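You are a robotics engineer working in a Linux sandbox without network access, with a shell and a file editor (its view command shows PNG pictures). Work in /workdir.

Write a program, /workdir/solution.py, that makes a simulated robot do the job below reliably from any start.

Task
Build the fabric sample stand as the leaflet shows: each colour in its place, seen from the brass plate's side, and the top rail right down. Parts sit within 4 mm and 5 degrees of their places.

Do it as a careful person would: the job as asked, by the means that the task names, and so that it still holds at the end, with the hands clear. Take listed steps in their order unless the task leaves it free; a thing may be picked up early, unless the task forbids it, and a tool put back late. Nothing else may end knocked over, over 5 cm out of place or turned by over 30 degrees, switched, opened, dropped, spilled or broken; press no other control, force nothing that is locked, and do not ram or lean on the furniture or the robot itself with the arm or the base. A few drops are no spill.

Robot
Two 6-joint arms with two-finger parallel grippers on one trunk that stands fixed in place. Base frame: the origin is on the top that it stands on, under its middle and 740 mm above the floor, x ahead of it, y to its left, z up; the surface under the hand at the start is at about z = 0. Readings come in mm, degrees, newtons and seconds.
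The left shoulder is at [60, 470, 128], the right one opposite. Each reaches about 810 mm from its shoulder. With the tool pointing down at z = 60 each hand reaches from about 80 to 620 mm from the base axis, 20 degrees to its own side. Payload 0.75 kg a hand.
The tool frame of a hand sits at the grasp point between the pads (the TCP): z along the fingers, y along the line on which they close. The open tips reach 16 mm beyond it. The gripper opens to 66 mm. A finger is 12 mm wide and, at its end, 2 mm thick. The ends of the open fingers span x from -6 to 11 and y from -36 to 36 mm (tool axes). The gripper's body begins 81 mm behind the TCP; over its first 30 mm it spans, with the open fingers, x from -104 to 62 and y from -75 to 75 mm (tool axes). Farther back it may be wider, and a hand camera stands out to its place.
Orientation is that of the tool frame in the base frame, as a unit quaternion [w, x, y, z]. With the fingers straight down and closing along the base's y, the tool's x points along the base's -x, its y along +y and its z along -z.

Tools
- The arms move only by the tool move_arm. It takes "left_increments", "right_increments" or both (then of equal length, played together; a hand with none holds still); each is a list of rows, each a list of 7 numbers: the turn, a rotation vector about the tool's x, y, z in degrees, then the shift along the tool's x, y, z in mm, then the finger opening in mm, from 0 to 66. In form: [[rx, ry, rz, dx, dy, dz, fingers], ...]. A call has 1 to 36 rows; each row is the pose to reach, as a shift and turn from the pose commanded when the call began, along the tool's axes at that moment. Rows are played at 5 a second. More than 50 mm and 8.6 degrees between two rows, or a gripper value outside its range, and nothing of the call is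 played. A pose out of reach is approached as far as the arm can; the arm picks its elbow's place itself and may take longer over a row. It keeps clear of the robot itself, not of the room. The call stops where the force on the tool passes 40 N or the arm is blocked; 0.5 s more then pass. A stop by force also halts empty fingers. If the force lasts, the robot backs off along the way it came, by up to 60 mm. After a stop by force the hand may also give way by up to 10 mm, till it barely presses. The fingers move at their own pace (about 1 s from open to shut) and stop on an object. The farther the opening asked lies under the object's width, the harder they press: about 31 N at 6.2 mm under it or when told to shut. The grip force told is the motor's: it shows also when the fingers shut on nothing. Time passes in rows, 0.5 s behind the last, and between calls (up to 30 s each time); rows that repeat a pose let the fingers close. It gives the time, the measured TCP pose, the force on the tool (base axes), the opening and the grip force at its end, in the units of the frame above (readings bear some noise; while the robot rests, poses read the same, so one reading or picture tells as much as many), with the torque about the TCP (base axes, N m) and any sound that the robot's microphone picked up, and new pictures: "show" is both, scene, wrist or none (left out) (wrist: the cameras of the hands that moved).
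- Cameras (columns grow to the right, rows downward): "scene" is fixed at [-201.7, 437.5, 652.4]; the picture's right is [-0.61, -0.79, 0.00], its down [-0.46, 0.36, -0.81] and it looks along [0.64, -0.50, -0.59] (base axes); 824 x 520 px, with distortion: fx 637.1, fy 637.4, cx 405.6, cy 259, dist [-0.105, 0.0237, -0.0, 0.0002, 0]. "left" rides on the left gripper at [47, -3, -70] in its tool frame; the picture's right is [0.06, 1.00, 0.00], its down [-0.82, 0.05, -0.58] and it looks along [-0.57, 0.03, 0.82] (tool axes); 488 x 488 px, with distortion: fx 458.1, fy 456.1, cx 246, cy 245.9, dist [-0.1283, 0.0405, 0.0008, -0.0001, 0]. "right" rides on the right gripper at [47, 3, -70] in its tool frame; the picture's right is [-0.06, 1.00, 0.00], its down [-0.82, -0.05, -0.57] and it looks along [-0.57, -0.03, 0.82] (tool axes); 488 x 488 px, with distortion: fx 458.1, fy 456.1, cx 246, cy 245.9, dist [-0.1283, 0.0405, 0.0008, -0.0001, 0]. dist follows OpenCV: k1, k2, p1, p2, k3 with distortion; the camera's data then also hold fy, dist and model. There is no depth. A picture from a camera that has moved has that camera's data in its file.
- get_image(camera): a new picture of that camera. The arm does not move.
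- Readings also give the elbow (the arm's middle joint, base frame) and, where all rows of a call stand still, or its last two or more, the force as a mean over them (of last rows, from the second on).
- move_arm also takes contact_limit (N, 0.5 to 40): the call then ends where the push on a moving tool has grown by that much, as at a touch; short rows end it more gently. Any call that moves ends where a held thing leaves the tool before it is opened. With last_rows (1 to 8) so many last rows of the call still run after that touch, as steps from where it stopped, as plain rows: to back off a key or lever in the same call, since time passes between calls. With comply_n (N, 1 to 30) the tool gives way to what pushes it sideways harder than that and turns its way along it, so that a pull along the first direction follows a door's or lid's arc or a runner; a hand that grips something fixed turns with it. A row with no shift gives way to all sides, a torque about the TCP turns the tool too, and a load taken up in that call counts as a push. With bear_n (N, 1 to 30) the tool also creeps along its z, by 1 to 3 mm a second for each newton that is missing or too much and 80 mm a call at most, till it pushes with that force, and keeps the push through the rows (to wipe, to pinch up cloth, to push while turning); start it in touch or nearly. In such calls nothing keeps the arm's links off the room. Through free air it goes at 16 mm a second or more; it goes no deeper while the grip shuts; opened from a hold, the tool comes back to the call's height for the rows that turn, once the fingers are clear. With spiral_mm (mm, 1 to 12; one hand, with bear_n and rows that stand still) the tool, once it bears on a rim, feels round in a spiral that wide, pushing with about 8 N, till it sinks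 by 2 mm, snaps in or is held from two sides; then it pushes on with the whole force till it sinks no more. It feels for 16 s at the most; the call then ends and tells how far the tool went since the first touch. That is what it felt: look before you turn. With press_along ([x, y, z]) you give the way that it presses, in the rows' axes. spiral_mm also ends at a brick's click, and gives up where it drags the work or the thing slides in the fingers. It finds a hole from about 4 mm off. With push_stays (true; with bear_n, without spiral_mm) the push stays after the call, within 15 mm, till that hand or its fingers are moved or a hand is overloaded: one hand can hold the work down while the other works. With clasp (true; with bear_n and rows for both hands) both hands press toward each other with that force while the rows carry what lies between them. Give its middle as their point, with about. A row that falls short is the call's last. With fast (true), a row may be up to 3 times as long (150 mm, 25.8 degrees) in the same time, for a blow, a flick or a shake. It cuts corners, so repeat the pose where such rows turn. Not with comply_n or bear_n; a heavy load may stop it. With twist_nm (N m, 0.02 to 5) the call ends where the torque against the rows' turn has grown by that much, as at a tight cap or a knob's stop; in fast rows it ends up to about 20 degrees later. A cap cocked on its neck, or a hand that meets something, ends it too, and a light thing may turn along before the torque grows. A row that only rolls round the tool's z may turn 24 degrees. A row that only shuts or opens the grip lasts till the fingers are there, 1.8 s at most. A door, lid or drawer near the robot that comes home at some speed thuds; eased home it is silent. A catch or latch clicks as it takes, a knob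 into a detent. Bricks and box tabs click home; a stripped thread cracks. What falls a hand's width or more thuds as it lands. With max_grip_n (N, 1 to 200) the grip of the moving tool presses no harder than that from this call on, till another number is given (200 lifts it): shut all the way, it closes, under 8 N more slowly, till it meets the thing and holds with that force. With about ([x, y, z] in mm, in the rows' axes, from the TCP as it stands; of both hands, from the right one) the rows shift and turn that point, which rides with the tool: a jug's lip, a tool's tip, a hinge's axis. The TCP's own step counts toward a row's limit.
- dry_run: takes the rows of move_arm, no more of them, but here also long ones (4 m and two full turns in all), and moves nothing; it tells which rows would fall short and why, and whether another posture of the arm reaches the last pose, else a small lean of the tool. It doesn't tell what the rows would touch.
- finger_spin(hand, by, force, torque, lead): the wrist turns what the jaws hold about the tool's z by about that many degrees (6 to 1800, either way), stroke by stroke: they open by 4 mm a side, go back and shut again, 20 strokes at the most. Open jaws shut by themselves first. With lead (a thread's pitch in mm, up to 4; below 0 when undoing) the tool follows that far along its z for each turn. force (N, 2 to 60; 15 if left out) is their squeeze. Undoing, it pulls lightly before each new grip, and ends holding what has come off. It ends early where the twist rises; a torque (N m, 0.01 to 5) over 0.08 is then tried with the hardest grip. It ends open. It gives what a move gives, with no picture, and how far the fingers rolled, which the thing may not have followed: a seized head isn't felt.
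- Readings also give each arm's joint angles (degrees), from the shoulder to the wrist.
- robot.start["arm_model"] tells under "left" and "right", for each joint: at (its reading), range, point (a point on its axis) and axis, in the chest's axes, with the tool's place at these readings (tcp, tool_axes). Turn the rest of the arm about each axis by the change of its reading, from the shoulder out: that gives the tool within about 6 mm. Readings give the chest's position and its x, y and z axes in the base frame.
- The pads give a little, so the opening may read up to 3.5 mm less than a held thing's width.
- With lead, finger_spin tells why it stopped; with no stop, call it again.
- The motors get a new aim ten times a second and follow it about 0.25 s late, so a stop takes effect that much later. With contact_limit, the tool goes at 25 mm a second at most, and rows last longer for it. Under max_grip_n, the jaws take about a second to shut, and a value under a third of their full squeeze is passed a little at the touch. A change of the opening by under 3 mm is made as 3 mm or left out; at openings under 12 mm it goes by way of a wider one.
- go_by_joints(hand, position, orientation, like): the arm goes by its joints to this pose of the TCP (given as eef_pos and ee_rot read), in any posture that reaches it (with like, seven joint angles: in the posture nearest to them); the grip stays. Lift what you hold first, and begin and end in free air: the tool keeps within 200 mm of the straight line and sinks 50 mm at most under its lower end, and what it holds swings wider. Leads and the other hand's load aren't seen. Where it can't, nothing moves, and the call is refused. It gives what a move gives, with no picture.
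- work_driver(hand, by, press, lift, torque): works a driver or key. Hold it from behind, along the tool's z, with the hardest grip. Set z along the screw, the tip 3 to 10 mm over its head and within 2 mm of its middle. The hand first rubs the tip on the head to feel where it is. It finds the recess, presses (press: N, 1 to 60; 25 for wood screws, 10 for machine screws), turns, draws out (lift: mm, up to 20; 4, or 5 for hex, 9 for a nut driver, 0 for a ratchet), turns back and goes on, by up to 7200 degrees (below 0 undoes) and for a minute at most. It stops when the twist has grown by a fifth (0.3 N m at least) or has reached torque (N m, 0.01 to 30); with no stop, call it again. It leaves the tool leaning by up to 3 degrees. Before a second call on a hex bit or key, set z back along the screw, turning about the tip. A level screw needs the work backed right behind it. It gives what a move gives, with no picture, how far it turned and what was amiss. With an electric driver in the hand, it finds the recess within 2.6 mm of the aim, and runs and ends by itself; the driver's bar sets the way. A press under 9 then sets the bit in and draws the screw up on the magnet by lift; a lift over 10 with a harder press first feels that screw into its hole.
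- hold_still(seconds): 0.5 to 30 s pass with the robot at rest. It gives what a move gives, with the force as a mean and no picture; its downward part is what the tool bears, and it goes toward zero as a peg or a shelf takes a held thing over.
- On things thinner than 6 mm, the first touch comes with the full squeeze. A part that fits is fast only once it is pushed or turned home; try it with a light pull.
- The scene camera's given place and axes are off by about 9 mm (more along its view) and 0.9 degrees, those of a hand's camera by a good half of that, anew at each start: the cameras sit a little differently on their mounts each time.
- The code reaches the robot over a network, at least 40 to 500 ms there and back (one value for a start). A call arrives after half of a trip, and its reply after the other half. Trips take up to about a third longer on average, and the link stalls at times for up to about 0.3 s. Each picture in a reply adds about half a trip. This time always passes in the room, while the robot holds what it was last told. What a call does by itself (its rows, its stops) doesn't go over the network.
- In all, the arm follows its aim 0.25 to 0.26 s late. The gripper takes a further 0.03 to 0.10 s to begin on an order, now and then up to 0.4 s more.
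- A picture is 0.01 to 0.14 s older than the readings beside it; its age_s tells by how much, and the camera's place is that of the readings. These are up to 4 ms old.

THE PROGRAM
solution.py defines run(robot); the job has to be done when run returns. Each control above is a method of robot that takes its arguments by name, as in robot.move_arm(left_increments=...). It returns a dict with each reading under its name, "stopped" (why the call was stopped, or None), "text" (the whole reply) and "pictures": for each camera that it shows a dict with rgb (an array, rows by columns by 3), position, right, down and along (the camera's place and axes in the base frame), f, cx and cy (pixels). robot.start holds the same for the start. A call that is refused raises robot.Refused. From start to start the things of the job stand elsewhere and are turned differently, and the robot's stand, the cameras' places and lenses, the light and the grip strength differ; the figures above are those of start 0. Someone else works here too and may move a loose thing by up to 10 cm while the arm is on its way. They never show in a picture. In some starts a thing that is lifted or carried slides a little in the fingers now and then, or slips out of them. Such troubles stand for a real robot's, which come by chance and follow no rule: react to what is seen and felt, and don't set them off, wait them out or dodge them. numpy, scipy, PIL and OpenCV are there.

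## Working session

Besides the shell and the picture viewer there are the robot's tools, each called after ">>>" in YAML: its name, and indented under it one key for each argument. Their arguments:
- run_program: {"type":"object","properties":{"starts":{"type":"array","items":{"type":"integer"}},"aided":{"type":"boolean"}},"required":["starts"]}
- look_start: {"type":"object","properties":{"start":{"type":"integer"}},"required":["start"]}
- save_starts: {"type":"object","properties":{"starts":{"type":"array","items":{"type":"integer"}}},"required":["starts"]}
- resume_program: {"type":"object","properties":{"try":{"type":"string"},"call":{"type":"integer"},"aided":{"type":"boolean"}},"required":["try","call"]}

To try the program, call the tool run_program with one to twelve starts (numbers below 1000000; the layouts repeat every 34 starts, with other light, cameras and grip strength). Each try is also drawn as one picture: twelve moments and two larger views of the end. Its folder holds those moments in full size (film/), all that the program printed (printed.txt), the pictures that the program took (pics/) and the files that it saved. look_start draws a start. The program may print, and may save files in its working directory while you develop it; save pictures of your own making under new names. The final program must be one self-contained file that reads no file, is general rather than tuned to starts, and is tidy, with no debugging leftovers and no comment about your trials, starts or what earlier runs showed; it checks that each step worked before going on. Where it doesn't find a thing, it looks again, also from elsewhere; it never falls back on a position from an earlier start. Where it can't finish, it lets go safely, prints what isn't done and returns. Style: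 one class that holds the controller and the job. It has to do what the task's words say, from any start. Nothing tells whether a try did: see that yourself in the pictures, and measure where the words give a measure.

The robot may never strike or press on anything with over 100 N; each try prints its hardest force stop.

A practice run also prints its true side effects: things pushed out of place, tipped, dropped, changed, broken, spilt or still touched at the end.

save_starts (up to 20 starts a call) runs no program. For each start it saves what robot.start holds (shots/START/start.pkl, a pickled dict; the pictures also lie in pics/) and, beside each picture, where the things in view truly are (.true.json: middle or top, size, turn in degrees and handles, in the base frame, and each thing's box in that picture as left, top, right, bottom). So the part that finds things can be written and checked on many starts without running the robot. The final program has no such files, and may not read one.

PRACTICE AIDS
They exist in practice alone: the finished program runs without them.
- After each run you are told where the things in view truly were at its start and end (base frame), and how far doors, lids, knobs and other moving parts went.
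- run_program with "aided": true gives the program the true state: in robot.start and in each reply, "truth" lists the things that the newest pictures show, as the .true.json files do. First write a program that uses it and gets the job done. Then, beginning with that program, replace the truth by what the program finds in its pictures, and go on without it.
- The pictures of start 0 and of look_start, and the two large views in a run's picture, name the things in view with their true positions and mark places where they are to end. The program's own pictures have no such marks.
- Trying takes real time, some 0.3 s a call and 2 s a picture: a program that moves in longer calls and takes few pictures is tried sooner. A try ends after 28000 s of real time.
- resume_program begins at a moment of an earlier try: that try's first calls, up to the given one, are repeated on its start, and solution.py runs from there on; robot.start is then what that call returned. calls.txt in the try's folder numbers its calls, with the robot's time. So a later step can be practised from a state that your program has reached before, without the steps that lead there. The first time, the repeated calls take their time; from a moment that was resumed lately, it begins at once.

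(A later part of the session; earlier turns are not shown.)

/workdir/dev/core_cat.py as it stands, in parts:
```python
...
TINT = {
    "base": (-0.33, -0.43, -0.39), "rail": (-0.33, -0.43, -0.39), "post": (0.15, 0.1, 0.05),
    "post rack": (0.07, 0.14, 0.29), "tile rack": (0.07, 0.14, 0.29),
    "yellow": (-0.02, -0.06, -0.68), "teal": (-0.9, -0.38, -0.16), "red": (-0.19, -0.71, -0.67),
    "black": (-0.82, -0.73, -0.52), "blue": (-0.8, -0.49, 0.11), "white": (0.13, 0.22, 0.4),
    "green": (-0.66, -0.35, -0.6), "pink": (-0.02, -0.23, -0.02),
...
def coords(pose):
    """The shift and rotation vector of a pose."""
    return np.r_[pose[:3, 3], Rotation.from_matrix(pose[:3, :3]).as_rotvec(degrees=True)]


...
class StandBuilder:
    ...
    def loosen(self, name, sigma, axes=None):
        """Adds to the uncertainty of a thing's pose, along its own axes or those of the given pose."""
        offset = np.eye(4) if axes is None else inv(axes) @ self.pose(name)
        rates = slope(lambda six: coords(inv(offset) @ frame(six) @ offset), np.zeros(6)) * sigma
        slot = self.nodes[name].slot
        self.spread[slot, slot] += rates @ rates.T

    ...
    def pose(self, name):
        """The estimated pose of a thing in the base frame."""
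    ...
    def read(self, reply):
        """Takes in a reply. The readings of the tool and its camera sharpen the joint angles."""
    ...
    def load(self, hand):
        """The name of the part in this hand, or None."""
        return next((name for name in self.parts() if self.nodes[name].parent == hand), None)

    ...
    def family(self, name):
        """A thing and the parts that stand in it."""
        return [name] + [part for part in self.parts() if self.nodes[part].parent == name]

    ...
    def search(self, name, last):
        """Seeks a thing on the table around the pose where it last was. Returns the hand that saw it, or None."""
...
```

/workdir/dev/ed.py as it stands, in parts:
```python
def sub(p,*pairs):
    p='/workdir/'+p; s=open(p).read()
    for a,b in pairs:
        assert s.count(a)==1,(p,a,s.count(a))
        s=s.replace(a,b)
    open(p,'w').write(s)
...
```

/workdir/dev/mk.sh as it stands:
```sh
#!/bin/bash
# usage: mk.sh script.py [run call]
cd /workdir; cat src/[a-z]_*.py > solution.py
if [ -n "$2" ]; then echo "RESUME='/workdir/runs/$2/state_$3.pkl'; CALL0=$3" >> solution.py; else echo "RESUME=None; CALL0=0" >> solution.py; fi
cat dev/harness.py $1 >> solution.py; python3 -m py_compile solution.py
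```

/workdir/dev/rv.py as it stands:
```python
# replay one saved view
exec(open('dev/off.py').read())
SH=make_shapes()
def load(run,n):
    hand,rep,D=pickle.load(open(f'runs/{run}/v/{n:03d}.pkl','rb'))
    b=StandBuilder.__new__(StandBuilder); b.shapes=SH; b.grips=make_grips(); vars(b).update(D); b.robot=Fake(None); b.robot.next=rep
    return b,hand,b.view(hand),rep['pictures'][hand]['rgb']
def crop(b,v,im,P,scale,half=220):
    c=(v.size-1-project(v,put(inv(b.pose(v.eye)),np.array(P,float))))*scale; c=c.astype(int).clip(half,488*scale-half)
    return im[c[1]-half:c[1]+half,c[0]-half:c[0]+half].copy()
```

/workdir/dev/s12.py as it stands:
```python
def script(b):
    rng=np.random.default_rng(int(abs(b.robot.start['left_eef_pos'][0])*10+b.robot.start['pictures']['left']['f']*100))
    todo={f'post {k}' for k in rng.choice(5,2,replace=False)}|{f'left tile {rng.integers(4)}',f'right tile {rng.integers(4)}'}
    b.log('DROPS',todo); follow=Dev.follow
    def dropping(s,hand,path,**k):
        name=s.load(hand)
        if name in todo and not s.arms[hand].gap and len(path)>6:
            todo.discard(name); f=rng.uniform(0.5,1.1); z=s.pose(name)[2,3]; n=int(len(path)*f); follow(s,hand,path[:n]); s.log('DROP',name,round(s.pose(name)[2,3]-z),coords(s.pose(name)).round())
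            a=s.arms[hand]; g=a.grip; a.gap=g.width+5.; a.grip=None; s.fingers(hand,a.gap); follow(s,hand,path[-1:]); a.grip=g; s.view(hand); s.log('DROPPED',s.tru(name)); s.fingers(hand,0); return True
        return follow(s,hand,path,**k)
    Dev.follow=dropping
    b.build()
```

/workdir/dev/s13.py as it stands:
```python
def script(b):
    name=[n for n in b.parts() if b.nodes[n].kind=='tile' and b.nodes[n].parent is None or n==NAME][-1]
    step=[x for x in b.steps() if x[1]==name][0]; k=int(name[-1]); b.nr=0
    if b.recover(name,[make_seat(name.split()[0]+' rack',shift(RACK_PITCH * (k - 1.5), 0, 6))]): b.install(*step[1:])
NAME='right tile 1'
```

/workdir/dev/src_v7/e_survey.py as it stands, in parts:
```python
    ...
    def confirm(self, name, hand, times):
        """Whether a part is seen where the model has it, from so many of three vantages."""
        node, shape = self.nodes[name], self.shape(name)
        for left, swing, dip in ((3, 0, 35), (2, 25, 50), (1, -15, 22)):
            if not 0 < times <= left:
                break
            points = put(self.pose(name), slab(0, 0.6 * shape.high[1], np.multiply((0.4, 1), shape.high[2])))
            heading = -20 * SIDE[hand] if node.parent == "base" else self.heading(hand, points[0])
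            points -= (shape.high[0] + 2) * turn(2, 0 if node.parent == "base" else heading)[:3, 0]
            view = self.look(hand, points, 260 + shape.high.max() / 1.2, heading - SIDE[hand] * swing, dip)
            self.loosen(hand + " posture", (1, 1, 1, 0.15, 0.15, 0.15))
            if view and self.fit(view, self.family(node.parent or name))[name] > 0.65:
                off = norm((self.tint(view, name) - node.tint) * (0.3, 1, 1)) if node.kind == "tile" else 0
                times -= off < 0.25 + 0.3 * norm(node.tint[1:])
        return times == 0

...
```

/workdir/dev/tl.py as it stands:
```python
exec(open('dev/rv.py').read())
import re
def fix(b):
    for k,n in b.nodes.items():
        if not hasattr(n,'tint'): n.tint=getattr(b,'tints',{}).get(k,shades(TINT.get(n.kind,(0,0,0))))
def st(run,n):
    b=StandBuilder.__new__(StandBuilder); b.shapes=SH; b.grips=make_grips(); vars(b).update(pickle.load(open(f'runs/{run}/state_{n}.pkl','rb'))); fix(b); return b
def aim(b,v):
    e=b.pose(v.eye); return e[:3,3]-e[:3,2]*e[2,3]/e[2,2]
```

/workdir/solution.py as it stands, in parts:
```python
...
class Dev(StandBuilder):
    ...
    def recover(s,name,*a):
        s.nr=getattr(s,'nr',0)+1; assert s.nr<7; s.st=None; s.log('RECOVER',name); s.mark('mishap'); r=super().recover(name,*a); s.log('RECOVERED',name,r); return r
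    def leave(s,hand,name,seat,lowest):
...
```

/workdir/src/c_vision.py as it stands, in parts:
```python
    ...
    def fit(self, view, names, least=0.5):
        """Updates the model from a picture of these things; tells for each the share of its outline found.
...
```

View /workdir/dev/a.png

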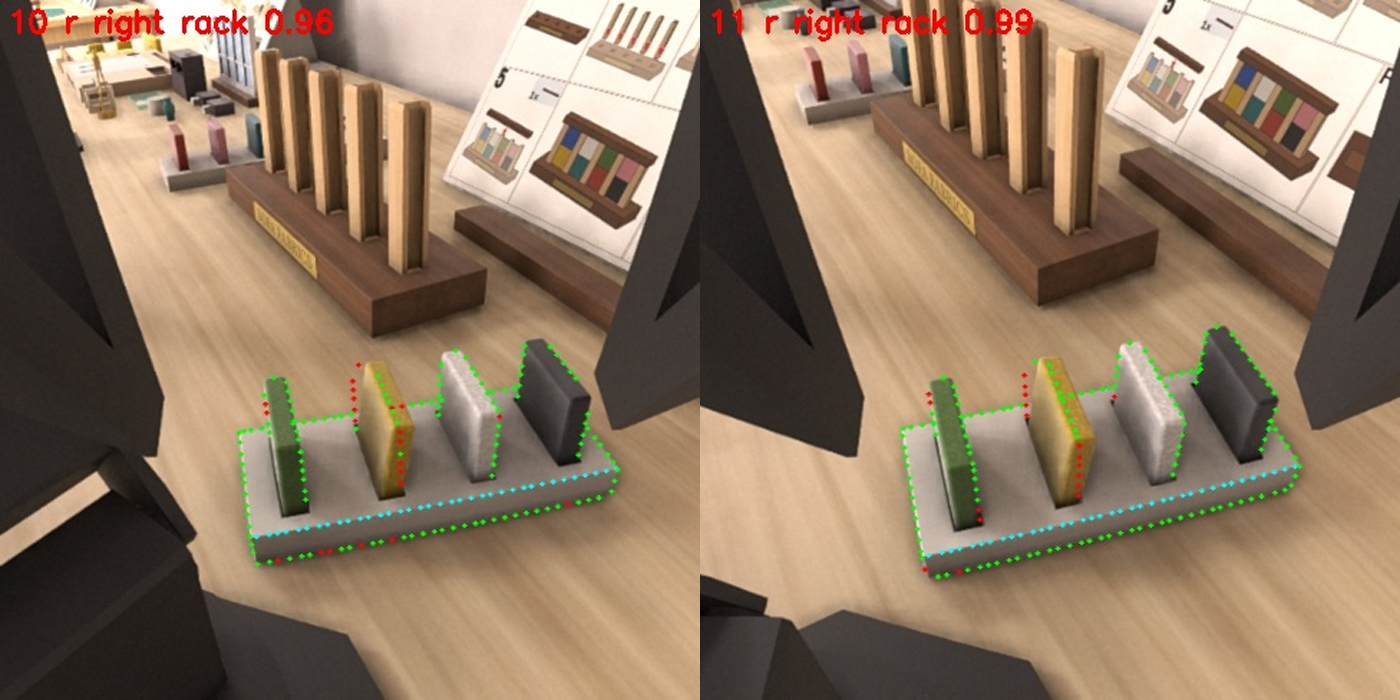

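```bash
cd /workdir && cat > dev/t51.py <<'E'
exec(open('dev/tl.py').read())
import glob,sys,os
def both(run,n,name):
    r=[]
    for new in (0,1):
        b,hand,v,rgb=load(run,n); fix(b); node=b.nodes[name]
        b.loosen(hand+' posture',(1,1,1,.15,.15,.15))
        fam=b.family(node.parent or name)
        if new:
            o=[x for x in fam if x!=name]
            if o: b.fit(v,o)
            s=b.fit(v,[name])[name]
        else: s=b.fit(v,fam)[name]
        r.append((round(float(s),2),coords(inv(b.pose(node.parent)@node.local)@b.pose(name)).round(1)))
    return r
if sys.argv[1]=='x':
    for n in (10,11): print(both('046_start231',n,'right tile 1'))
else:
  for r in sorted(glob.glob('runs/03[89]_*')+glob.glob('runs/045_*'))[int(sys.argv[1])::2]:
    L=open(r+'/out.txt').read().split('\n'); out=[]
    for i,l in enumerate(L):
        m=re.search(r'CONFIRM (.*) (True|False)',l)
        if not m: continue
        j=i-1
        while re.search(r'\] +(fit|TINT|NO )',L[j]):
            f=re.search(r'\] fit (\d+)',L[j])
            if f and f"'{m[1]}'" in L[j]:
                a,c=both(r[5:],int(f[1]),m[1])
                out.append((a[0],c[0]))
                if (a[0]>0.65)!=(c[0]>0.65): print('  DIFF',r[5:],f[1],m[1],m[2],a,c,flush=True)
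            j-=1
    if out: print(r[5:],len(out),np.mean(out,0).round(2),flush=True)
E
python3 dev/t51.py x; for i in 0 1; do OMP_NUM_THREADS=1 timeout 540 python3 dev/t51.py $i > /tmp/t51_$i.txt 2>&1 & done; wait; cat /tmp/t51_[01].txt | cut -c1-250
```

```text
[(0.5, array([-0.1,  0. ,  0.2, -0. , -1.2, -0.1])), (1.0, array([-0.2,  0.2,  1.1, -0.2,  6.3, -0.1]))]
[(0.48, array([-0.1,  0. , -0. ,  0. , -1.2, -0.2])), (0.0, array([-0.1,  0. ,  0.2, -0. , -1.1, -0.1]))]
038_start155 16 [0.92 0.92]
038_start159 16 [0.93 0.9 ]
038_start161 14 [0.92 0.92]
038_start163 16 [0.89 0.9 ]
  DIFF 038_start168 87 right tile 3 True (1.0, array([-0.2, -0.1, -0. , -0. ,  0.2,  0. ])) (0.0, array([0., 0., 0., 0., 0., 0.]))
038_start168 15 [0.93 0.86]
  DIFF 038_start171 103 right tile 3 True (1.0, array([-0.2, -0. , -0.5, -0.1,  0.1,  0. ])) (0.0, array([ 0.,  0.,  0., -0.,  0.,  0.]))
038_start171 19 [0.87 0.8 ]
039_start155 16 [0.9 0.9]
  DIFF 039_start160 139 rail True (0.73, array([ 0.5, -0. ,  0.9,  0.4,  0.5,  0.3])) (0.47, array([0.5, 0.4, 0.8, 0.3, 0.5, 0.2]))
039_start160 14 [0.92 0.91]
  DIFF 039_start201 127 right tile 0 True (0.73, array([ 0.1, -0.2, -0.2,  0.2,  0.1,  0.1])) (0.64, array([ 0.2, -0.3,  0.1,  0.3,  0.2,  0.2]))
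039_start201 19 [0.88 0.87]
  DIFF 039_start203 60 post 1 True (0.63, array([ 0.2, -0.3,  0.9,  0.2,  0.2,  0.2])) (0.66, array([ 0.2, -0.3,  0.6,  0.2,  0.1,  0.3]))
039_start203 17 [0.86 0.89]
039_start206 16 [0.91 0.9 ]
039_start208 16 [0.9 0.9]
045_start222 25 [0.9 0.9]
045_start224 24 [0.92 0.92]
045_start226 23 [0.93 0.93]
045_start228 22 [0.94 0.94]
  DIFF 045_start230 111 right tile 3 True (1.0, array([ 0.1,  0. ,  0.4, -0.1,  0.1,  0.2])) (0.0, array([ 0., -0., -0., -0.,  0., -0.]))
045_start230 15 [0.92 0.85]
038_start157 14 [0.94 0.94]
  DIFF 038_start160 94 left tile 3 True (1.0, array([-0.1,  0. ,  0.2,  0. ,  0. , -0.1])) (0.0, array([ 0., -0.,  0., -0.,  0., -0.]))
038_start160 15 [0.91 0.84]
038_start162 14 [0.92 0.92]
038_start164 16 [0.92 0.93]
  DIFF 038_start169 41 post 2 True (0.64, array([ 0.1, -0.4,  0.5,  0.3,  0.2,  0.3])) (0.66, array([ 0.1, -0.4,  0.5,  0.3,  0.2,  0.3]))
038_start169 16 [0.92 0.92]
038_start174 15 [0.91 0.91]
039_start157 14 [0.95 0.95]
  DIFF 039_start174 45 post 3 True (0.69, array([-0. ,  0.2,  0.3,  0.4,  0.2,  0.3])) (0.64, array([0. , 0.2, 0.5, 0.3, 0.3, 0.4]))
039_start174 16 [0.89 0.88]
  DIFF 039_start202 44 post 2 True (0.69, array([ 0.3, -0.7,  0.5,  0.2,  0.2,  0.1])) (0.65, array([ 0.4, -0.7,  0.8,  0.1,  0.2,  0.1]))
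  DIFF 039_start202 136 rail True (0.49, array([0.2, 0.1, 1. , 0.1, 0.4, 0.1])) (0.99, array([ 0.2, -0. ,  1. ,  0.1,  0.4,  0.1]))
039_start202 15 [0.88 0.94]
039_start205 18 [0.88 0.88]
039_start207 14 [0.94 0.94]
039_start209 13 [0.9 0.9]
045_start223 24 [0.89 0.89]
045_start225 28 [0.81 0.8 ]
045_start227 11 [0.88 0.87]
045_start229 22 [0.91 0.9 ]
045_start231 11 [0.79 0.78]
```

```bash
cd /workdir && python3 - <<'E'
exec(open('dev/ed.py').read())
sub('src/e_survey.py',('''            self.loosen(hand + " posture", (1, 1, 1, 0.15, 0.15, 0.15))
            if view and self.fit(view, self.family(node.parent or name))''','''            self.loosen(hand + " posture", (1, 1, 1, 0.15, 0.15, 0.15))
            if view and node.parent not in (None, "base"):
                self.fit(view, [name], 0.7)
            if view and self.fit(view, self.family(node.parent or name))'''))
E
dev/mk.sh dev/s13.py 045_start231 397
```

```text
(no output)
```

>>> resume_program:
  try: "045_start231"
  call: 397
  aided: true

```text
start 231: the program ran to its end; ended at 1319 s after 68 calls; force stops 0; side effects: none; picture: runs/047_start231/film.png
truly, at the start (base frame, mm): grooved post middle [513.0, 359.0, 81.0], turned -101.0 degrees; grooved post middle [504.0, 312.0, 81.0], turned -101.0 degrees; grooved post middle [495.0, 265.0, 81.0], turned -101.0 degrees; grooved post middle [486.0, 217.0, 81.0], turned -101.0 degrees; grooved post middle [477.0, 170.0, 81.0], turned -101.0 degrees; fabric tile middle [220.0, -348.0, 34.0], turned -105.0 degrees; fabric tile middle [352.0, 205.0, 34.0], turned -95.0 degrees; fabric tile middle [257.0, 215.0, 34.0], turned -95.0 degrees; fabric tile middle [313.0, -372.0, 34.0], turned -105.0 degrees; fabric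 tile middle [400.0, 201.0, 34.0], turned -95.0 degrees; fabric tile middle [267.0, -360.0, 34.0], turned -105.0 degrees; fabric tile middle [174.0, -335.0, 34.0], turned -105.0 degrees; fabric tile middle [304.0, 210.0, 34.0], turned -95.0 degrees; top rail middle [460.0, -236.0, 10.0], turned -92.0 degrees; sample stand base middle [335.0, -50.0, 17.0], turned -90.0 degrees; tile holder middle [328.0, 208.0, 10.0], turned -95.0 degrees
truly, at the end (base frame, mm): grooved post middle [335.0, -186.0, 85.0], turned -90.0 degrees; grooved post middle [335.0, -118.0, 85.0], turned -90.0 degrees; grooved post middle [335.0, -50.0, 85.0], turned -90.0 degrees; grooved post middle [335.0, 18.0, 85.0], turned -90.0 degrees; grooved post middle [335.0, 86.0, 85.0], turned -90.0 degrees; fabric tile middle [335.0, 52.0, 62.0], turned -90.0 degrees; fabric tile middle [352.0, 205.0, 34.0], turned -95.0 degrees; fabric tile middle [257.0, 215.0, 34.0], turned -95.0 degrees; fabric tile middle [313.0, -372.0, 34.0], turned -105.0 degrees; fabric tile middle [400.0, 201.0, 34.0], turned -95.0 degrees; fabric tile middle [266.0, -360.0, 34.0], turned -105.0 degrees; fabric tile middle [173.0, -335.0, 34.0], turned -105.0 degrees; fabric tile middle [304.0, 210.0, 34.0], turned -95.0 degrees; top rail middle [460.0, -236.0, 10.0], turned -92.0 degrees; sample stand base middle [335.0, -50.0, 17.0], turned -90.0 degrees; tile holder middle [328.0, 208.0, 10.0], turned -95.0 degrees
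```

```bash
cd /workdir && cut -c1-240 runs/047_start231/out.txt | grep -v 'spot\|SEARCH' | head -60
```

```text
[397 t1112 c0] STEPS [('the yellow tile', 'right tile 1'), ('the teal tile', 'left tile 2'), ('the red tile', 'left tile 0'), ('the black tile', 'right tile 3'), ('the blue tile', 'left tile 3'), ('the white tile', 'right tile 2'), ('the gr
[397 t1112 c0] RECOVER right tile 1
[397 t1112 c0] MARK mishap
[427 t1227 c42] fit 10 r {'right tile 1': 0.95} [-0.3  0.5  0.5 -0.   7.1 -0.2]
[427 t1227 c42] fit 10 r {'right rack': 1.0, 'right tile 0': 1.0, 'right tile 1': 0.95, 'right tile 2': 1.0, 'right tile 3': 1.0} [ 0.7 -0.8 -0.4 -0.1  0.  -0.1]
[427 t1227 c42]   TINT 10 right tile 1 [-0.04  0.1   0.72] [ 0.15 -0.03 -0.5 ] 0.82
[429 t1232 c43] fit 11 r {'right tile 1': 0.91} [ 0.1  0.3  0.1 -0.   0.2  0. ]
[429 t1232 c43] fit 11 r {'right rack': 0.99, 'right tile 0': 0.76, 'right tile 1': 0.95, 'right tile 2': 0.95, 'right tile 3': 1.0} [-0.2 -0.4 -0.1 -0.1  0.   0. ]
[429 t1232 c43]   TINT 11 right tile 1 [-0.19  0.13  0.97] [-0.    0.   -0.26] 0.42
[429 t1232 c43] CONFIRM right tile 1 True right rack est [ 222.2 -349.    35.1] [  0.7   7.1 -15.5] true ([223.0, -348.0, 35.0], -105.0, 8)
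[429 t1232 c43] RECOVERED right tile 1 True
[434 t0 c45] PLAN right tile 1 right lean 30 [-0.  -0.9] to [337.  50.  34.  -0.  -0.  -0.] fall 72.0
[436 t1240 c45] fit 12 r {'right rack': 0.97, 'right tile 0': 1.0, 'right tile 1': 1.0, 'right tile 2': 0.94, 'right tile 3': 0.0} [ 0.4 -0.4  0.2 -0.   0.   0.2]
[438 t1244 c45]   trim 0 [-0.2  0.2  0.1] [-0.3 -0.1 -0. ]
[439 t1246 c45]   trim 0 [-0.2 -0.1 -0. ] [-0.2 -0.2  0. ]
[441 t1251 c46] TAKE right tile 1 True 10.8 [-0.  -0.8 -0.2 -0.2  0.   0. ]
[445 t1270 c47] fit 13 l {'base': 0.92, 'post 0': 0.83, 'post 1': 0.61, 'post 2': 0.89, 'post 3': 0.98, 'post 4': 1.0} [ 0.4 -0.1  0.4 -0.1 -0.1 -0.2]
[445 t1270 c47] fit 13 l {'right tile 1': 1.0} [ 1.7  0.3 -0.8  0.6 -0.3  0.2]
[445 t1270 c47]   watch True hd -23 rel [  2.6  -0.9 140.1  -0.2   0.2   0.2] slip [ 0.2  0.4 -0.8  0.6 -0.2  0.1] est [339.4  49.5 202.6] [-0.2  0.2 -0.3] true ([336.0, 52.0, 203.0], -90.0, 0)
[446 t1272 c47] fit 14 r {'right tile 1': 0.94} [-0.2  0.2  1.  -0.2  0.3 -0.4]
[447 t1274 c47]   slid [  0.5  -0.7 128.2  -0.1  -0.2   0.2] [15.2, 23.2, 7.4] 10.8
[448 t1275 c47]   trim 1 [-0.3 -0.6  7.2 -0.1 -0.6  7.3] [ 0.1 -0.  -0.2]
[449 t1276 c48] fit 15 l {'base': 0.9, 'post 0': 0.89, 'post 1': 0.65, 'post 2': 0.95, 'post 3': 0.98, 'post 4': 1.0} [ 0.2  0.  -0.1 -0.  -0.   0. ]
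[449 t1276 c48] fit 15 l {'right tile 1': 1.0} [ 0.3 -0.   0.2  0.1  0.   0. ]
[449 t1276 c48]   watch True hd -23 rel [  0.   -0.7 130.5   0.2   0.   -0.2] slip [ 0.1  0.6  0.4  0.5  0.1 -0.1] est [336.7  49.6 193. ] [ 0.2  0.  -0.7] true ([333.0, 52.0, 194.0], -90.0, 0)
[451 t1282 c48] fit 16 l {'base': 0.98, 'post 0': 0.96, 'post 1': 0.95, 'post 2': 0.89, 'post 3': 0.69, 'post 4': 0.92} [ 1.3  0.1 -0.  -0.  -0.1 -0. ]
[451 t1282 c48] fit 16 l {'right tile 1': 0.94} [-1.9  0.7  1.1  0.1 -0.1  0.2]
[451 t1282 c48]   watch True hd -58 rel [ -2.5   0.  133.1   0.4  -0.1   0.1] slip [ 0.1  0.7  0.5  0.6  0.1 -0.1] est [334.3  50.2 195.6] [ 0.4 -0.1 -0.4] true ([333.0, 52.0, 195.0], -90.0, 1)
[455 t1289 c48]   trim 4 [-0.4 -0.2  6.3 -0.4 -0.2  6.5] [ 0.2  0.  -0.1]
[456 t1290 c48] fit 17 l {'base': 0.98, 'post 0': 0.97, 'post 1': 0.97, 'post 2': 0.92, 'post 3': 0.78, 'post 4': 0.88} [ 0.2 -0.4  0.2 -0.1 -0.1 -0. ]
[456 t1290 c48] fit 17 l {'right tile 1': 0.85} [-0.1  0.   0.2  0.  -0.   0.1]
[456 t1290 c48]   watch True hd -58 rel [ -0.3  -0.4 129.5   0.3   0.   -0. ] slip [ 0.1  0.8  0.6  0.6  0.1 -0. ] est [336.6  49.8 191.9] [ 0.2 -0.  -0.5] true ([335.0, 52.0, 191.0], -90.0, 0)
[456 t1290 c48]   trim 0 [-0.4 -0.3  6.4 -0.4 -0.3  6.6] [ 0.3  0.  -0. ]
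[457 t1293 c48]   slid [  0.2   0.  116.3  -0.8   0.6  -0. ] dip 12.5 [ 0.01  1.19  0.15 -0.09 -0.13 -0.01] [-5.5, -8.3, -0.5]
[458 t1295 c48]   slid [ -0.1  -0.6 108.6  -1.6   1.1  -0. ] dip 6.3 [-0.01  0.64  0.16 -0.01  0.08 -0.01] [-7.5, -10.9, -0.9]
[459 t1299 c48]   slid [ 0.9  0.1 74.5 -0.1  0.  -0.2] [12.5, 19.0, 2.9] 10.8
[461 t1309 c52]   SPLAY 18 0.5 [(335.0, -186.0), (335.0, -118.0), (335.0, -50.0), (335.0, 18.0), (335.0, 86.0)] est [336.9  50.3 138.5] [ 0.   0.  -0.7] true ([335.0, 52.0, 138.0], -91.0, 0)
[465 t1319 c53] fit 19 l {'base': 0.85, 'right tile 1': 1.0, 'post 0': 0.93, 'post 1': 0.86, 'post 2': 0.91, 'post 3': 0.0, 'post 4': 0.0} [-0.1  0.6  0.1  0.  -0.1  0.1]
[465 t1319 c53]   TINT 19 right tile 1 [-0.19  0.09  1.03] [ 0.   -0.04 -0.19] 0.31
[465 t1319 c53] CONFIRM right tile 1 True base est [336.9  50.3  63.1] [ 0.1 -0.2 -0.7] true ([335.0, 52.0, 62.0], -90.0, 0)
[465 t1319 c53] LEAVE right tile 1 True [ 0.1 -0.   0.6  0.1 -0.2 -0.2] est [336.9  50.3  63.1] [ 0.1 -0.2 -0.7] true ([335.0, 52.0, 62.0], -90.0, 0)
[465 t1319 c53] INSTALL right tile 1 True
[465 t1319 c53] MARK right tile 1
```

```bash
cd /workdir && dev/mk.sh dev/s12.py && sed -i 's/assert s.nr<7/assert s.nr<10/' solution.py
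```

```text
(no output)
```

>>> run_program:
  starts: [227,230,231,232,233,234,235,236,237,238]
  aided: true

```text
start 227: the program ran to its end; ended at 2157 s after 836 calls; force stops 0; side effects: none; picture: runs/048_start227/film.png
truly, at the start (base frame, mm): grooved post middle [503.0, 318.0, 81.0], turned -77.0 degrees; grooved post middle [514.0, 271.0, 81.0], turned -77.0 degrees; grooved post middle [525.0, 224.0, 81.0], turned -77.0 degrees; grooved post middle [535.0, 177.0, 81.0], turned -77.0 degrees; grooved post middle [546.0, 131.0, 81.0], turned -77.0 degrees; fabric tile middle [253.0, -353.0, 34.0], turned -100.0 degrees; fabric tile middle [372.0, 208.0, 34.0], turned -84.0 degrees; fabric tile middle [276.0, 197.0, 34.0], turned -84.0 degrees; fabric tile middle [348.0, -370.0, 34.0], turned -100.0 degrees; fabric tile middle [419.0, 213.0, 34.0], turned -84.0 degrees; fabric tile middle [300.0, -362.0, 34.0], turned -100.0 degrees; fabric tile middle [206.0, -344.0, 34.0], turned -100.0 degrees; fabric tile middle [324.0, 203.0, 34.0], turned -84.0 degrees; top rail middle [439.0, -301.0, 10.0], turned 94.0 degrees; tile holder middle [277.0, -357.0, 10.0], turned -100.0 degrees; tile holder middle [348.0, 205.0, 10.0], turned -84.0 degrees
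truly, at the end (base frame, mm): grooved post middle [335.0, -186.0, 85.0], turned -90.0 degrees; grooved post middle [335.0, -118.0, 85.0], turned -90.0 degrees; grooved post middle [335.0, -50.0, 85.0], turned -90.0 degrees; grooved post middle [335.0, 18.0, 85.0], turned -90.0 degrees; grooved post middle [335.0, 86.0, 85.0], turned -90.0 degrees; fabric tile middle [335.0, 52.0, 62.0], turned -90.0 degrees; fabric tile middle [336.0, -16.0, 62.0], turned -90.0 degrees; fabric tile middle [335.0, -84.0, 62.0], turned -91.0 degrees; fabric tile middle [335.0, -152.0, 62.0], turned -90.0 degrees; fabric tile middle [335.0, 53.0, 119.0], turned -90.0 degrees; fabric tile middle [335.0, -16.0, 119.0], turned -90.0 degrees; fabric tile middle [335.0, -83.0, 119.0], turned -90.0 degrees; fabric tile middle [335.0, -151.0, 119.0], turned -90.0 degrees; top rail middle [335.0, -49.0, 159.0], turned 90.0 degrees; tile holder middle [274.0, -357.0, 10.0], turned -100.0 degrees; model vase middle [313.0, 522.0, 19.0], turned -90.0 degrees
the post slipped out of the fingers
the post slipped out of the fingers
the tile slipped out of the fingers
the tile slipped out of the fingers
The stand is built.

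start 230: the program ran to its end; ended at 2321 s after 808 calls; force stops 0; side effects: none; picture: runs/048_start230/film.png
truly, at the start (base frame, mm): grooved post middle [479.0, 360.0, 81.0], turned -92.0 degrees; grooved post middle [477.0, 312.0, 81.0], turned -92.0 degrees; grooved post middle [475.0, 264.0, 81.0], turned -92.0 degrees; grooved post middle [473.0, 216.0, 81.0], turned -92.0 degrees; grooved post middle [471.0, 168.0, 81.0], turned -92.0 degrees; fabric tile middle [132.0, -272.0, 34.0], turned -65.0 degrees; fabric tile middle [181.0, 279.0, 34.0], turned -88.0 degrees; fabric tile middle [85.0, 275.0, 34.0], turned -88.0 degrees; fabric tile middle [219.0, -232.0, 34.0], turned -65.0 degrees; fabric tile middle [175.0, -252.0, 34.0], turned -65.0 degrees; fabric tile middle [88.0, -293.0, 34.0], turned -65.0 degrees; fabric tile middle [133.0, 277.0, 34.0], turned -88.0 degrees; top rail middle [406.0, -115.0, 10.0], turned -96.0 degrees; tile holder middle [157.0, 278.0, 10.0], turned -88.0 degrees; model vase middle [263.0, 572.0, 19.0], turned -90.0 degrees; tile holder middle [153.0, -262.0, 10.0], turned -65.0 degrees
truly, at the end (base frame, mm): grooved post middle [285.0, -136.0, 85.0], turned -90.0 degrees; grooved post middle [285.0, -68.0, 85.0], turned -90.0 degrees; grooved post middle [285.0, 0.0, 85.0], turned -90.0 degrees; grooved post middle [285.0, 68.0, 85.0], turned -90.0 degrees; grooved post middle [285.0, 136.0, 85.0], turned -90.0 degrees; fabric tile middle [285.0, 102.0, 62.0], turned -90.0 degrees; fabric tile middle [285.0, 34.0, 62.0], turned -90.0 degrees; fabric tile middle [285.0, -34.0, 62.0], turned -90.0 degrees; fabric tile middle [286.0, -102.0, 62.0], turned -90.0 degrees; fabric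 tile middle [285.0, 103.0, 119.0], turned -90.0 degrees; fabric tile middle [285.0, 35.0, 119.0], turned -90.0 degrees; fabric tile middle [285.0, -34.0, 119.0], turned -90.0 degrees; fabric tile middle [285.0, -101.0, 119.0], turned -90.0 degrees; top rail middle [285.0, 1.0, 159.0], turned -90.0 degrees; tile holder middle [157.0, 278.0, 10.0], turned -88.0 degrees; tile holder middle [155.0, -262.0, 10.0], turned -65.0 degrees
the post slipped out of the fingers
the post slipped out of the fingers
the tile slipped out of the fingers
the tile slipped out of the fingers
The stand is built.

start 231: the program ran to its end; ended at 2493 s after 885 calls; force stops 0; side effects: none; picture: runs/048_start231/film.png
truly, at the start (base frame, mm): grooved post middle [513.0, 359.0, 81.0], turned -101.0 degrees; grooved post middle [504.0, 312.0, 81.0], turned -101.0 degrees; grooved post middle [495.0, 265.0, 81.0], turned -101.0 degrees; grooved post middle [486.0, 217.0, 81.0], turned -101.0 degrees; grooved post middle [477.0, 170.0, 81.0], turned -101.0 degrees; fabric tile middle [220.0, -348.0, 34.0], turned -105.0 degrees; fabric tile middle [352.0, 205.0, 34.0], turned -95.0 degrees; fabric tile middle [257.0, 215.0, 34.0], turned -95.0 degrees; fabric tile middle [313.0, -372.0, 34.0], turned -105.0 degrees; fabric tile middle [400.0, 201.0, 34.0], turned -95.0 degrees; fabric tile middle [267.0, -360.0, 34.0], turned -105.0 degrees; fabric tile middle [174.0, -335.0, 34.0], turned -105.0 degrees; fabric tile middle [304.0, 210.0, 34.0], turned -95.0 degrees; top rail middle [460.0, -236.0, 10.0], turned -92.0 degrees; sample stand base middle [335.0, -50.0, 17.0], turned -90.0 degrees; tile holder middle [328.0, 208.0, 10.0], turned -95.0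 degrees
truly, at the end (base frame, mm): grooved post middle [335.0, -186.0, 85.0], turned -90.0 degrees; grooved post middle [335.0, -117.0, 85.0], turned -90.0 degrees; grooved post middle [335.0, -50.0, 85.0], turned -90.0 degrees; grooved post middle [335.0, 18.0, 85.0], turned -90.0 degrees; grooved post middle [335.0, 86.0, 85.0], turned -90.0 degrees; fabric tile middle [335.0, 52.0, 62.0], turned -90.0 degrees; fabric tile middle [335.0, -16.0, 62.0], turned -89.0 degrees; fabric tile middle [335.0, -83.0, 62.0], turned -90.0 degrees; fabric tile middle [335.0, -152.0, 62.0], turned -90.0 degrees; fabric tile middle [334.0, 53.0, 119.0], turned -90.0 degrees; fabric tile middle [335.0, -15.0, 119.0], turned -90.0 degrees; fabric tile middle [335.0, -83.0, 119.0], turned -90.0 degrees; fabric tile middle [336.0, -151.0, 119.0], turned -90.0 degrees; top rail middle [336.0, -49.0, 159.0], turned -90.0 degrees; tile holder middle [242.0, -354.0, 10.0], turned -105.0 degrees; model vase middle [313.0, 522.0, 19.0], turned -90.0 degrees
the post slipped out of the fingers
the post slipped out of the fingers
the tile slipped out of the fingers
the tile slipped out of the fingers
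the rail slipped out of the fingers
The stand is built.

start 232: the program ran to its end; ended at 1966 s after 770 calls; force stops 0; side effects: none; picture: runs/048_start232/film.png
truly, at the start (base frame, mm): grooved post middle [475.0, 321.0, 81.0], turned -74.0 degrees; grooved post middle [488.0, 275.0, 81.0], turned -74.0 degrees; grooved post middle [502.0, 229.0, 81.0], turned -74.0 degrees; grooved post middle [515.0, 183.0, 81.0], turned -74.0 degrees; grooved post middle [529.0, 137.0, 81.0], turned -74.0 degrees; fabric tile middle [277.0, -304.0, 34.0], turned -82.0 degrees; fabric tile middle [272.0, 238.0, 34.0], turned -100.0 degrees; fabric tile middle [178.0, 255.0, 34.0], turned -100.0 degrees; fabric tile middle [372.0, -291.0, 34.0], turned -82.0 degrees; fabric tile middle [319.0, 230.0, 34.0], turned -100.0 degrees; fabric tile middle [325.0, -298.0, 34.0], turned -82.0 degrees; fabric tile middle [229.0, -310.0, 34.0], turned -82.0 degrees; fabric tile middle [225.0, 247.0, 34.0], turned -100.0 degrees; top rail middle [446.0, -263.0, 10.0], turned -94.0 degrees; model vase middle [313.0, 522.0, 19.0], turned -90.0 degrees; model drawer middle [390.0, 513.0, 10.0], turned -90.0 degrees
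truly, at the end (base frame, mm): grooved post middle [335.0, -186.0, 85.0], turned -90.0 degrees; grooved post middle [335.0, -118.0, 85.0], turned -90.0 degrees; grooved post middle [335.0, -50.0, 85.0], turned -90.0 degrees; grooved post middle [335.0, 18.0, 85.0], turned -90.0 degrees; grooved post middle [335.0, 86.0, 85.0], turned -90.0 degrees; fabric tile middle [335.0, 52.0, 62.0], turned -89.0 degrees; fabric tile middle [335.0, -16.0, 62.0], turned -90.0 degrees; fabric tile middle [336.0, -83.0, 62.0], turned -90.0 degrees; fabric tile middle [335.0, -152.0, 62.0], turned -90.0 degrees; fabric tile middle [335.0, 53.0, 119.0], turned -90.0 degrees; fabric tile middle [335.0, -15.0, 119.0], turned -90.0 degrees; fabric tile middle [336.0, -83.0, 119.0], turned -90.0 degrees; fabric tile middle [336.0, -152.0, 119.0], turned -90.0 degrees; top rail middle [336.0, -49.0, 159.0], turned -90.0 degrees; tile holder middle [302.0, -301.0, 10.0], turned -83.0 degrees; tile holder middle [249.0, 242.0, 10.0], turned -100.0 degrees
the post slipped out of the fingers
the post slipped out of the fingers
the tile slipped out of the fingers
the tile slipped out of the fingers
The stand is built.

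start 233: the program ran to its end; ended at 2250 s after 821 calls; force stops 0; side effects: none; picture: runs/048_start233/film.png
truly, at the start (base frame, mm): grooved post middle [460.0, 381.0, 81.0], turned -99.0 degrees; grooved post middle [453.0, 334.0, 81.0], turned -99.0 degrees; grooved post middle [445.0, 286.0, 81.0], turned -99.0 degrees; grooved post middle [438.0, 239.0, 81.0], turned -99.0 degrees; grooved post middle [430.0, 191.0, 81.0], turned -99.0 degrees; fabric tile middle [255.0, -265.0, 34.0], turned -76.0 degrees; fabric tile middle [283.0, 248.0, 34.0], turned -96.0 degrees; fabric tile middle [188.0, 258.0, 34.0], turned -96.0 degrees; fabric tile middle [348.0, -242.0, 34.0], turned -76.0 degrees; fabric tile middle [331.0, 243.0, 34.0], turned -96.0 degrees; fabric tile middle [302.0, -253.0, 34.0], turned -76.0 degrees; fabric tile middle [208.0, -276.0, 34.0], turned -76.0 degrees; fabric tile middle [236.0, 253.0, 34.0], turned -96.0 degrees; top rail middle [425.0, -239.0, 10.0], turned -87.0 degrees; model drawer middle [340.0, 563.0, 10.0], turned -90.0 degrees; model vase middle [263.0, 572.0, 19.0], turned -90.0 degrees
truly, at the end (base frame, mm): grooved post middle [285.0, -136.0, 85.0], turned -90.0 degrees; grooved post middle [285.0, -68.0, 85.0], turned -89.0 degrees; grooved post middle [285.0, 0.0, 85.0], turned -90.0 degrees; grooved post middle [285.0, 68.0, 85.0], turned -90.0 degrees; grooved post middle [285.0, 136.0, 85.0], turned -90.0 degrees; fabric tile middle [285.0, 102.0, 62.0], turned -90.0 degrees; fabric tile middle [285.0, 34.0, 62.0], turned -90.0 degrees; fabric tile middle [285.0, -34.0, 62.0], turned -90.0 degrees; fabric tile middle [285.0, -102.0, 62.0], turned -90.0 degrees;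 fabric tile middle [285.0, 102.0, 119.0], turned -91.0 degrees; fabric tile middle [285.0, 34.0, 119.0], turned -90.0 degrees; fabric tile middle [284.0, -34.0, 119.0], turned -90.0 degrees; fabric tile middle [286.0, -102.0, 119.0], turned -90.0 degrees; top rail middle [285.0, 1.0, 159.0], turned -90.0 degrees; tile holder middle [275.0, -260.0, 10.0], turned -76.0 degrees; tile holder middle [261.0, 250.0, 10.0], turned -96.0 degrees
the post slipped out of the fingers
the post slipped out of the fingers
the tile slipped out of the fingers
the tile slipped out of the fingers
The stand is built.

start 234: the program ran to its end; ended at 2149 s after 820 calls; force stops 0; side effects: none; picture: runs/048_start234/film.png
truly, at the start (base frame, mm): grooved post middle [505.0, 320.0, 81.0], turned -82.0 degrees; grooved post middle [511.0, 273.0, 81.0], turned -82.0 degrees; grooved post middle [518.0, 225.0, 81.0], turned -82.0 degrees; grooved post middle [525.0, 178.0, 81.0], turned -82.0 degrees; grooved post middle [532.0, 130.0, 81.0], turned -82.0 degrees; fabric tile middle [217.0, -365.0, 34.0], turned -79.0 degrees; fabric tile middle [225.0, 230.0, 34.0], turned -126.0 degrees; fabric tile middle [147.0, 286.0, 34.0], turned -126.0 degrees; fabric tile middle [311.0, -347.0, 34.0], turned -79.0 degrees; fabric tile middle [263.0, 201.0, 34.0], turned -126.0 degrees; fabric tile middle [264.0, -356.0, 34.0], turned -79.0 degrees; fabric tile middle [170.0, -374.0, 34.0], turned -79.0 degrees; fabric tile middle [186.0, 258.0, 34.0], turned -126.0 degrees; top rail middle [443.0, -309.0, 10.0], turned -96.0 degrees; tile holder middle [240.0, -361.0, 10.0], turned -79.0 degrees; tile holder middle [205.0, 244.0, 10.0], turned -126.0 degrees
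truly, at the end (base frame, mm): grooved post middle [335.0, -186.0, 85.0], turned -90.0 degrees; grooved post middle [335.0, -118.0, 85.0], turned -90.0 degrees; grooved post middle [335.0, -50.0, 85.0], turned -90.0 degrees; grooved post middle [335.0, 18.0, 85.0], turned -90.0 degrees; grooved post middle [335.0, 86.0, 85.0], turned -90.0 degrees; fabric tile middle [335.0, 52.0, 62.0], turned -90.0 degrees; fabric tile middle [335.0, -16.0, 62.0], turned -90.0 degrees; fabric tile middle [335.0, -83.0, 62.0], turned -90.0 degrees; fabric tile middle [335.0, -152.0, 62.0], turned -91.0 degrees; fabric tile middle [336.0, 52.0, 119.0], turned -90.0 degrees; fabric tile middle [335.0, -15.0, 119.0], turned -90.0 degrees; fabric tile middle [335.0, -83.0, 119.0], turned 90.0 degrees; fabric tile middle [336.0, -151.0, 119.0], turned -90.0 degrees; top rail middle [336.0, -49.0, 159.0], turned -90.0 degrees; tile holder middle [240.0, -360.0, 10.0], turned -79.0 degrees; model vase middle [313.0, 522.0, 19.0], turned -90.0 degrees
the post slipped out of the fingers
the post slipped out of the fingers
the tile slipped out of the fingers
the tile slipped out of the fingers
The stand is built.

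start 235: the program ran to its end; ended at 2298 s after 846 calls; force stops 0; side effects: none; picture: runs/048_start235/film.png
truly, at the start (base frame, mm): grooved post middle [483.0, 339.0, 81.0], turned -71.0 degrees; grooved post middle [499.0, 293.0, 81.0], turned -71.0 degrees; grooved post middle [514.0, 248.0, 81.0], turned -71.0 degrees; grooved post middle [530.0, 202.0, 81.0], turned -71.0 degrees; grooved post middle [546.0, 157.0, 81.0], turned -71.0 degrees; fabric tile middle [207.0, -350.0, 34.0], turned -86.0 degrees; fabric tile middle [298.0, 232.0, 34.0], turned -104.0 degrees; fabric tile middle [205.0, 255.0, 34.0], turned -104.0 degrees; fabric tile middle [303.0, -343.0, 34.0], turned -86.0 degrees; fabric tile middle [345.0, 221.0, 34.0], turned -104.0 degrees; fabric tile middle [255.0, -347.0, 34.0], turned -86.0 degrees; fabric tile middle [160.0, -354.0, 34.0], turned -86.0 degrees; fabric tile middle [251.0, 244.0, 34.0], turned -104.0 degrees; top rail middle [464.0, -138.0, 10.0], turned -83.0 degrees; sample stand base middle [335.0, -50.0, 17.0], turned -90.0 degrees; model vase middle [313.0, 522.0, 19.0], turned -90.0 degrees
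truly, at the end (base frame, mm): grooved post middle [335.0, -186.0, 85.0], turned -90.0 degrees; grooved post middle [335.0, -118.0, 85.0], turned -90.0 degrees; grooved post middle [335.0, -50.0, 85.0], turned -90.0 degrees; grooved post middle [335.0, 18.0, 85.0], turned -90.0 degrees; grooved post middle [335.0, 86.0, 85.0], turned -90.0 degrees; fabric tile middle [335.0, 52.0, 62.0], turned -90.0 degrees; fabric tile middle [336.0, -15.0, 62.0], turned -90.0 degrees; fabric tile middle [335.0, -84.0, 62.0], turned -90.0 degrees; fabric tile middle [335.0, -152.0, 62.0], turned -90.0 degrees; fabric tile middle [335.0, 53.0, 119.0], turned -90.0 degrees; fabric tile middle [336.0, -16.0, 119.0], turned -90.0 degrees; fabric tile middle [336.0, -83.0, 119.0], turned -90.0 degrees; fabric tile middle [336.0, -152.0, 119.0], turned -90.0 degrees; top rail middle [336.0, -49.0, 159.0], turned -90.0 degrees; tile holder middle [231.0, -348.0, 10.0], turned -86.0 degrees; model vase middle [313.0, 522.0, 19.0], turned -90.0 degrees
the post slipped out of the fingers
the post slipped out of the fingers
the tile slipped out of the fingers
the tile slipped out of the fingers
The stand is built.

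start 236: the program ran to its end; ended at 2078 s after 732 calls; force stops 0; side effects: none; picture: runs/048_start236/film.png
truly, at the start (base frame, mm): grooved post middle [438.0, 376.0, 81.0], turned -76.0 degrees; grooved post middle [449.0, 330.0, 81.0], turned -76.0 degrees; grooved post middle [461.0, 283.0, 81.0], turned -76.0 degrees; grooved post middle [472.0, 236.0, 81.0], turned -76.0 degrees; grooved post middle [484.0, 190.0, 81.0], turned -76.0 degrees; fabric tile middle [199.0, -281.0, 34.0], turned -63.0 degrees; fabric tile middle [222.0, 254.0, 34.0], turned -85.0 degrees; fabric tile middle [127.0, 245.0, 34.0], turned -85.0 degrees; fabric tile middle [285.0, -238.0, 34.0], turned -63.0 degrees; fabric tile middle [270.0, 258.0, 34.0], turned -85.0 degrees; fabric tile middle [242.0, -260.0, 34.0], turned -63.0 degrees; fabric tile middle [156.0, -302.0, 34.0], turned -63.0 degrees; fabric tile middle [174.0, 249.0, 34.0], turned -85.0 degrees; top rail middle [391.0, -83.0, 10.0], turned -94.0 degrees; tile holder middle [198.0, 252.0, 10.0], turned -85.0 degrees; tile holder middle [221.0, -270.0, 10.0], turned -63.0 degrees
truly, at the end (base frame, mm): grooved post middle [285.0, -136.0, 85.0], turned -90.0 degrees; grooved post middle [285.0, -68.0, 85.0], turned -89.0 degrees; grooved post middle [285.0, 0.0, 85.0], turned -90.0 degrees; grooved post middle [285.0, 68.0, 85.0], turned -90.0 degrees; grooved post middle [285.0, 136.0, 85.0], turned -91.0 degrees; fabric tile middle [285.0, 102.0, 62.0], turned -91.0 degrees; fabric tile middle [285.0, 34.0, 62.0], turned -90.0 degrees; fabric tile middle [285.0, -34.0, 62.0], turned -89.0 degrees; fabric tile middle [285.0, -102.0, 62.0], turned -90.0 degrees;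 fabric tile middle [285.0, 102.0, 119.0], turned -90.0 degrees; fabric tile middle [285.0, 35.0, 119.0], turned -90.0 degrees; fabric tile middle [285.0, -33.0, 119.0], turned -90.0 degrees; fabric tile middle [285.0, -102.0, 119.0], turned -91.0 degrees; top rail middle [285.0, 0.0, 159.0], turned -90.0 degrees; tile holder middle [218.0, -272.0, 10.0], turned -64.0 degrees; tile holder middle [198.0, 252.0, 10.0], turned -85.0 degrees
the post slipped out of the fingers
the post slipped out of the fingers
the tile slipped out of the fingers
the tile slipped out of the fingers
The stand is built.

start 237: the program ran to its end; ended at 1953 s after 712 calls; force stops 0; side effects: none; picture: runs/048_start237/film.png
truly, at the start (base frame, mm): grooved post middle [513.0, 313.0, 81.0], turned -84.0 degrees; grooved post middle [518.0, 265.0, 81.0], turned -84.0 degrees; grooved post middle [523.0, 218.0, 81.0], turned -84.0 degrees; grooved post middle [529.0, 170.0, 81.0], turned -84.0 degrees; grooved post middle [534.0, 122.0, 81.0], turned -84.0 degrees; fabric tile middle [266.0, -312.0, 34.0], turned -82.0 degrees; fabric tile middle [307.0, 223.0, 34.0], turned -109.0 degrees; fabric tile middle [216.0, 254.0, 34.0], turned -109.0 degrees; fabric tile middle [361.0, -299.0, 34.0], turned -82.0 degrees; fabric tile middle [353.0, 208.0, 34.0], turned -109.0 degrees; fabric tile middle [314.0, -305.0, 34.0], turned -82.0 degrees; fabric tile middle [219.0, -319.0, 34.0], turned -82.0 degrees; fabric tile middle [262.0, 239.0, 34.0], turned -109.0 degrees; top rail middle [460.0, -178.0, 10.0], turned -78.0 degrees; tile holder middle [290.0, -309.0, 10.0], turned -82.0 degrees; model vase middle [313.0, 522.0, 19.0], turned -90.0 degrees
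truly, at the end (base frame, mm): grooved post middle [335.0, -186.0, 85.0], turned -90.0 degrees; grooved post middle [335.0, -117.0, 85.0], turned -90.0 degrees; grooved post middle [335.0, -49.0, 85.0], turned -90.0 degrees; grooved post middle [335.0, 18.0, 85.0], turned -90.0 degrees; grooved post middle [335.0, 86.0, 85.0], turned -90.0 degrees; fabric tile middle [335.0, 52.0, 62.0], turned -90.0 degrees; fabric tile middle [335.0, -16.0, 62.0], turned -90.0 degrees; fabric tile middle [335.0, -83.0, 62.0], turned -90.0 degrees; fabric tile middle [335.0, -152.0, 62.0], turned -90.0 degrees; fabric tile middle [335.0, 53.0, 119.0], turned -90.0 degrees; fabric tile middle [335.0, -15.0, 119.0], turned -90.0 degrees; fabric tile middle [335.0, -82.0, 119.0], turned -90.0 degrees; fabric tile middle [335.0, -150.0, 119.0], turned -90.0 degrees; top rail middle [334.0, -49.0, 159.0], turned -90.0 degrees; tile holder middle [291.0, -309.0, 10.0], turned -82.0 degrees; model vase middle [313.0, 522.0, 19.0], turned -90.0 degrees
the post slipped out of the fingers
the post slipped out of the fingers
the tile slipped out of the fingers
the tile slipped out of the fingers
The stand is built.

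start 238: the program ran to its end; ended at 1603 s after 701 calls; force stops 0; side effects: none; picture: runs/048_start238/film.png
truly, at the start (base frame, mm): grooved post middle [587.0, 254.0, 81.0], turned -115.0 degrees; grooved post middle [567.0, 210.0, 81.0], turned -115.0 degrees; grooved post middle [547.0, 166.0, 81.0], turned -115.0 degrees; grooved post middle [527.0, 123.0, 81.0], turned -115.0 degrees; grooved post middle [507.0, 79.0, 81.0], turned -115.0 degrees; fabric tile middle [305.0, -394.0, 34.0], turned -111.0 degrees; fabric tile middle [375.0, 188.0, 34.0], turned -105.0 degrees; fabric tile middle [283.0, 214.0, 34.0], turned -105.0 degrees; fabric tile middle [395.0, -428.0, 34.0], turned -111.0 degrees; fabric tile middle [422.0, 176.0, 34.0], turned -105.0 degrees; fabric tile middle [350.0, -411.0, 34.0], turned -111.0 degrees; fabric tile middle [260.0, -377.0, 34.0], turned -111.0 degrees; fabric tile middle [329.0, 201.0, 34.0], turned -105.0 degrees; top rail middle [468.0, -136.0, 10.0], turned 85.0 degrees; sample stand base middle [335.0, -100.0, 17.0], turned -90.0 degrees; tile holder middle [352.0, 195.0, 10.0], turned -105.0 degrees
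truly, at the end (base frame, mm): grooved post middle [335.0, -235.0, 85.0], turned -90.0 degrees; grooved post middle [335.0, -168.0, 85.0], turned -90.0 degrees; grooved post middle [335.0, -100.0, 85.0], turned -90.0 degrees; grooved post middle [335.0, -32.0, 85.0], turned -91.0 degrees; grooved post middle [335.0, 36.0, 85.0], turned -90.0 degrees; fabric tile middle [305.0, -395.0, 34.0], turned -111.0 degrees; fabric tile middle [375.0, 188.0, 34.0], turned -105.0 degrees; fabric tile middle [283.0, 214.0, 34.0], turned -105.0 degrees; fabric tile middle [395.0, -428.0, 34.0], turned -111.0 degrees; fabric tile middle [422.0, 176.0, 34.0], turned -105.0 degrees; fabric tile middle [350.0, -411.0, 34.0], turned -111.0 degrees; fabric tile middle [260.0, -377.0, 34.0], turned -111.0 degrees; fabric tile middle [329.0, 201.0, 34.0], turned -105.0 degrees; top rail middle [468.0, -136.0, 10.0], turned 85.0 degrees; tile holder middle [327.0, -403.0, 10.0], turned -111.0 degrees; model vase middle [313.0, 472.0, 19.0], turned -90.0 degrees
the post slipped out of the fingers
the post slipped out of the fingers
the tile slipped out of the fingers
Not fitted: the yellow tile, the teal tile, the red tile, the black tile, the blue tile, the white tile, the green tile, the pink tile, the rail
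```

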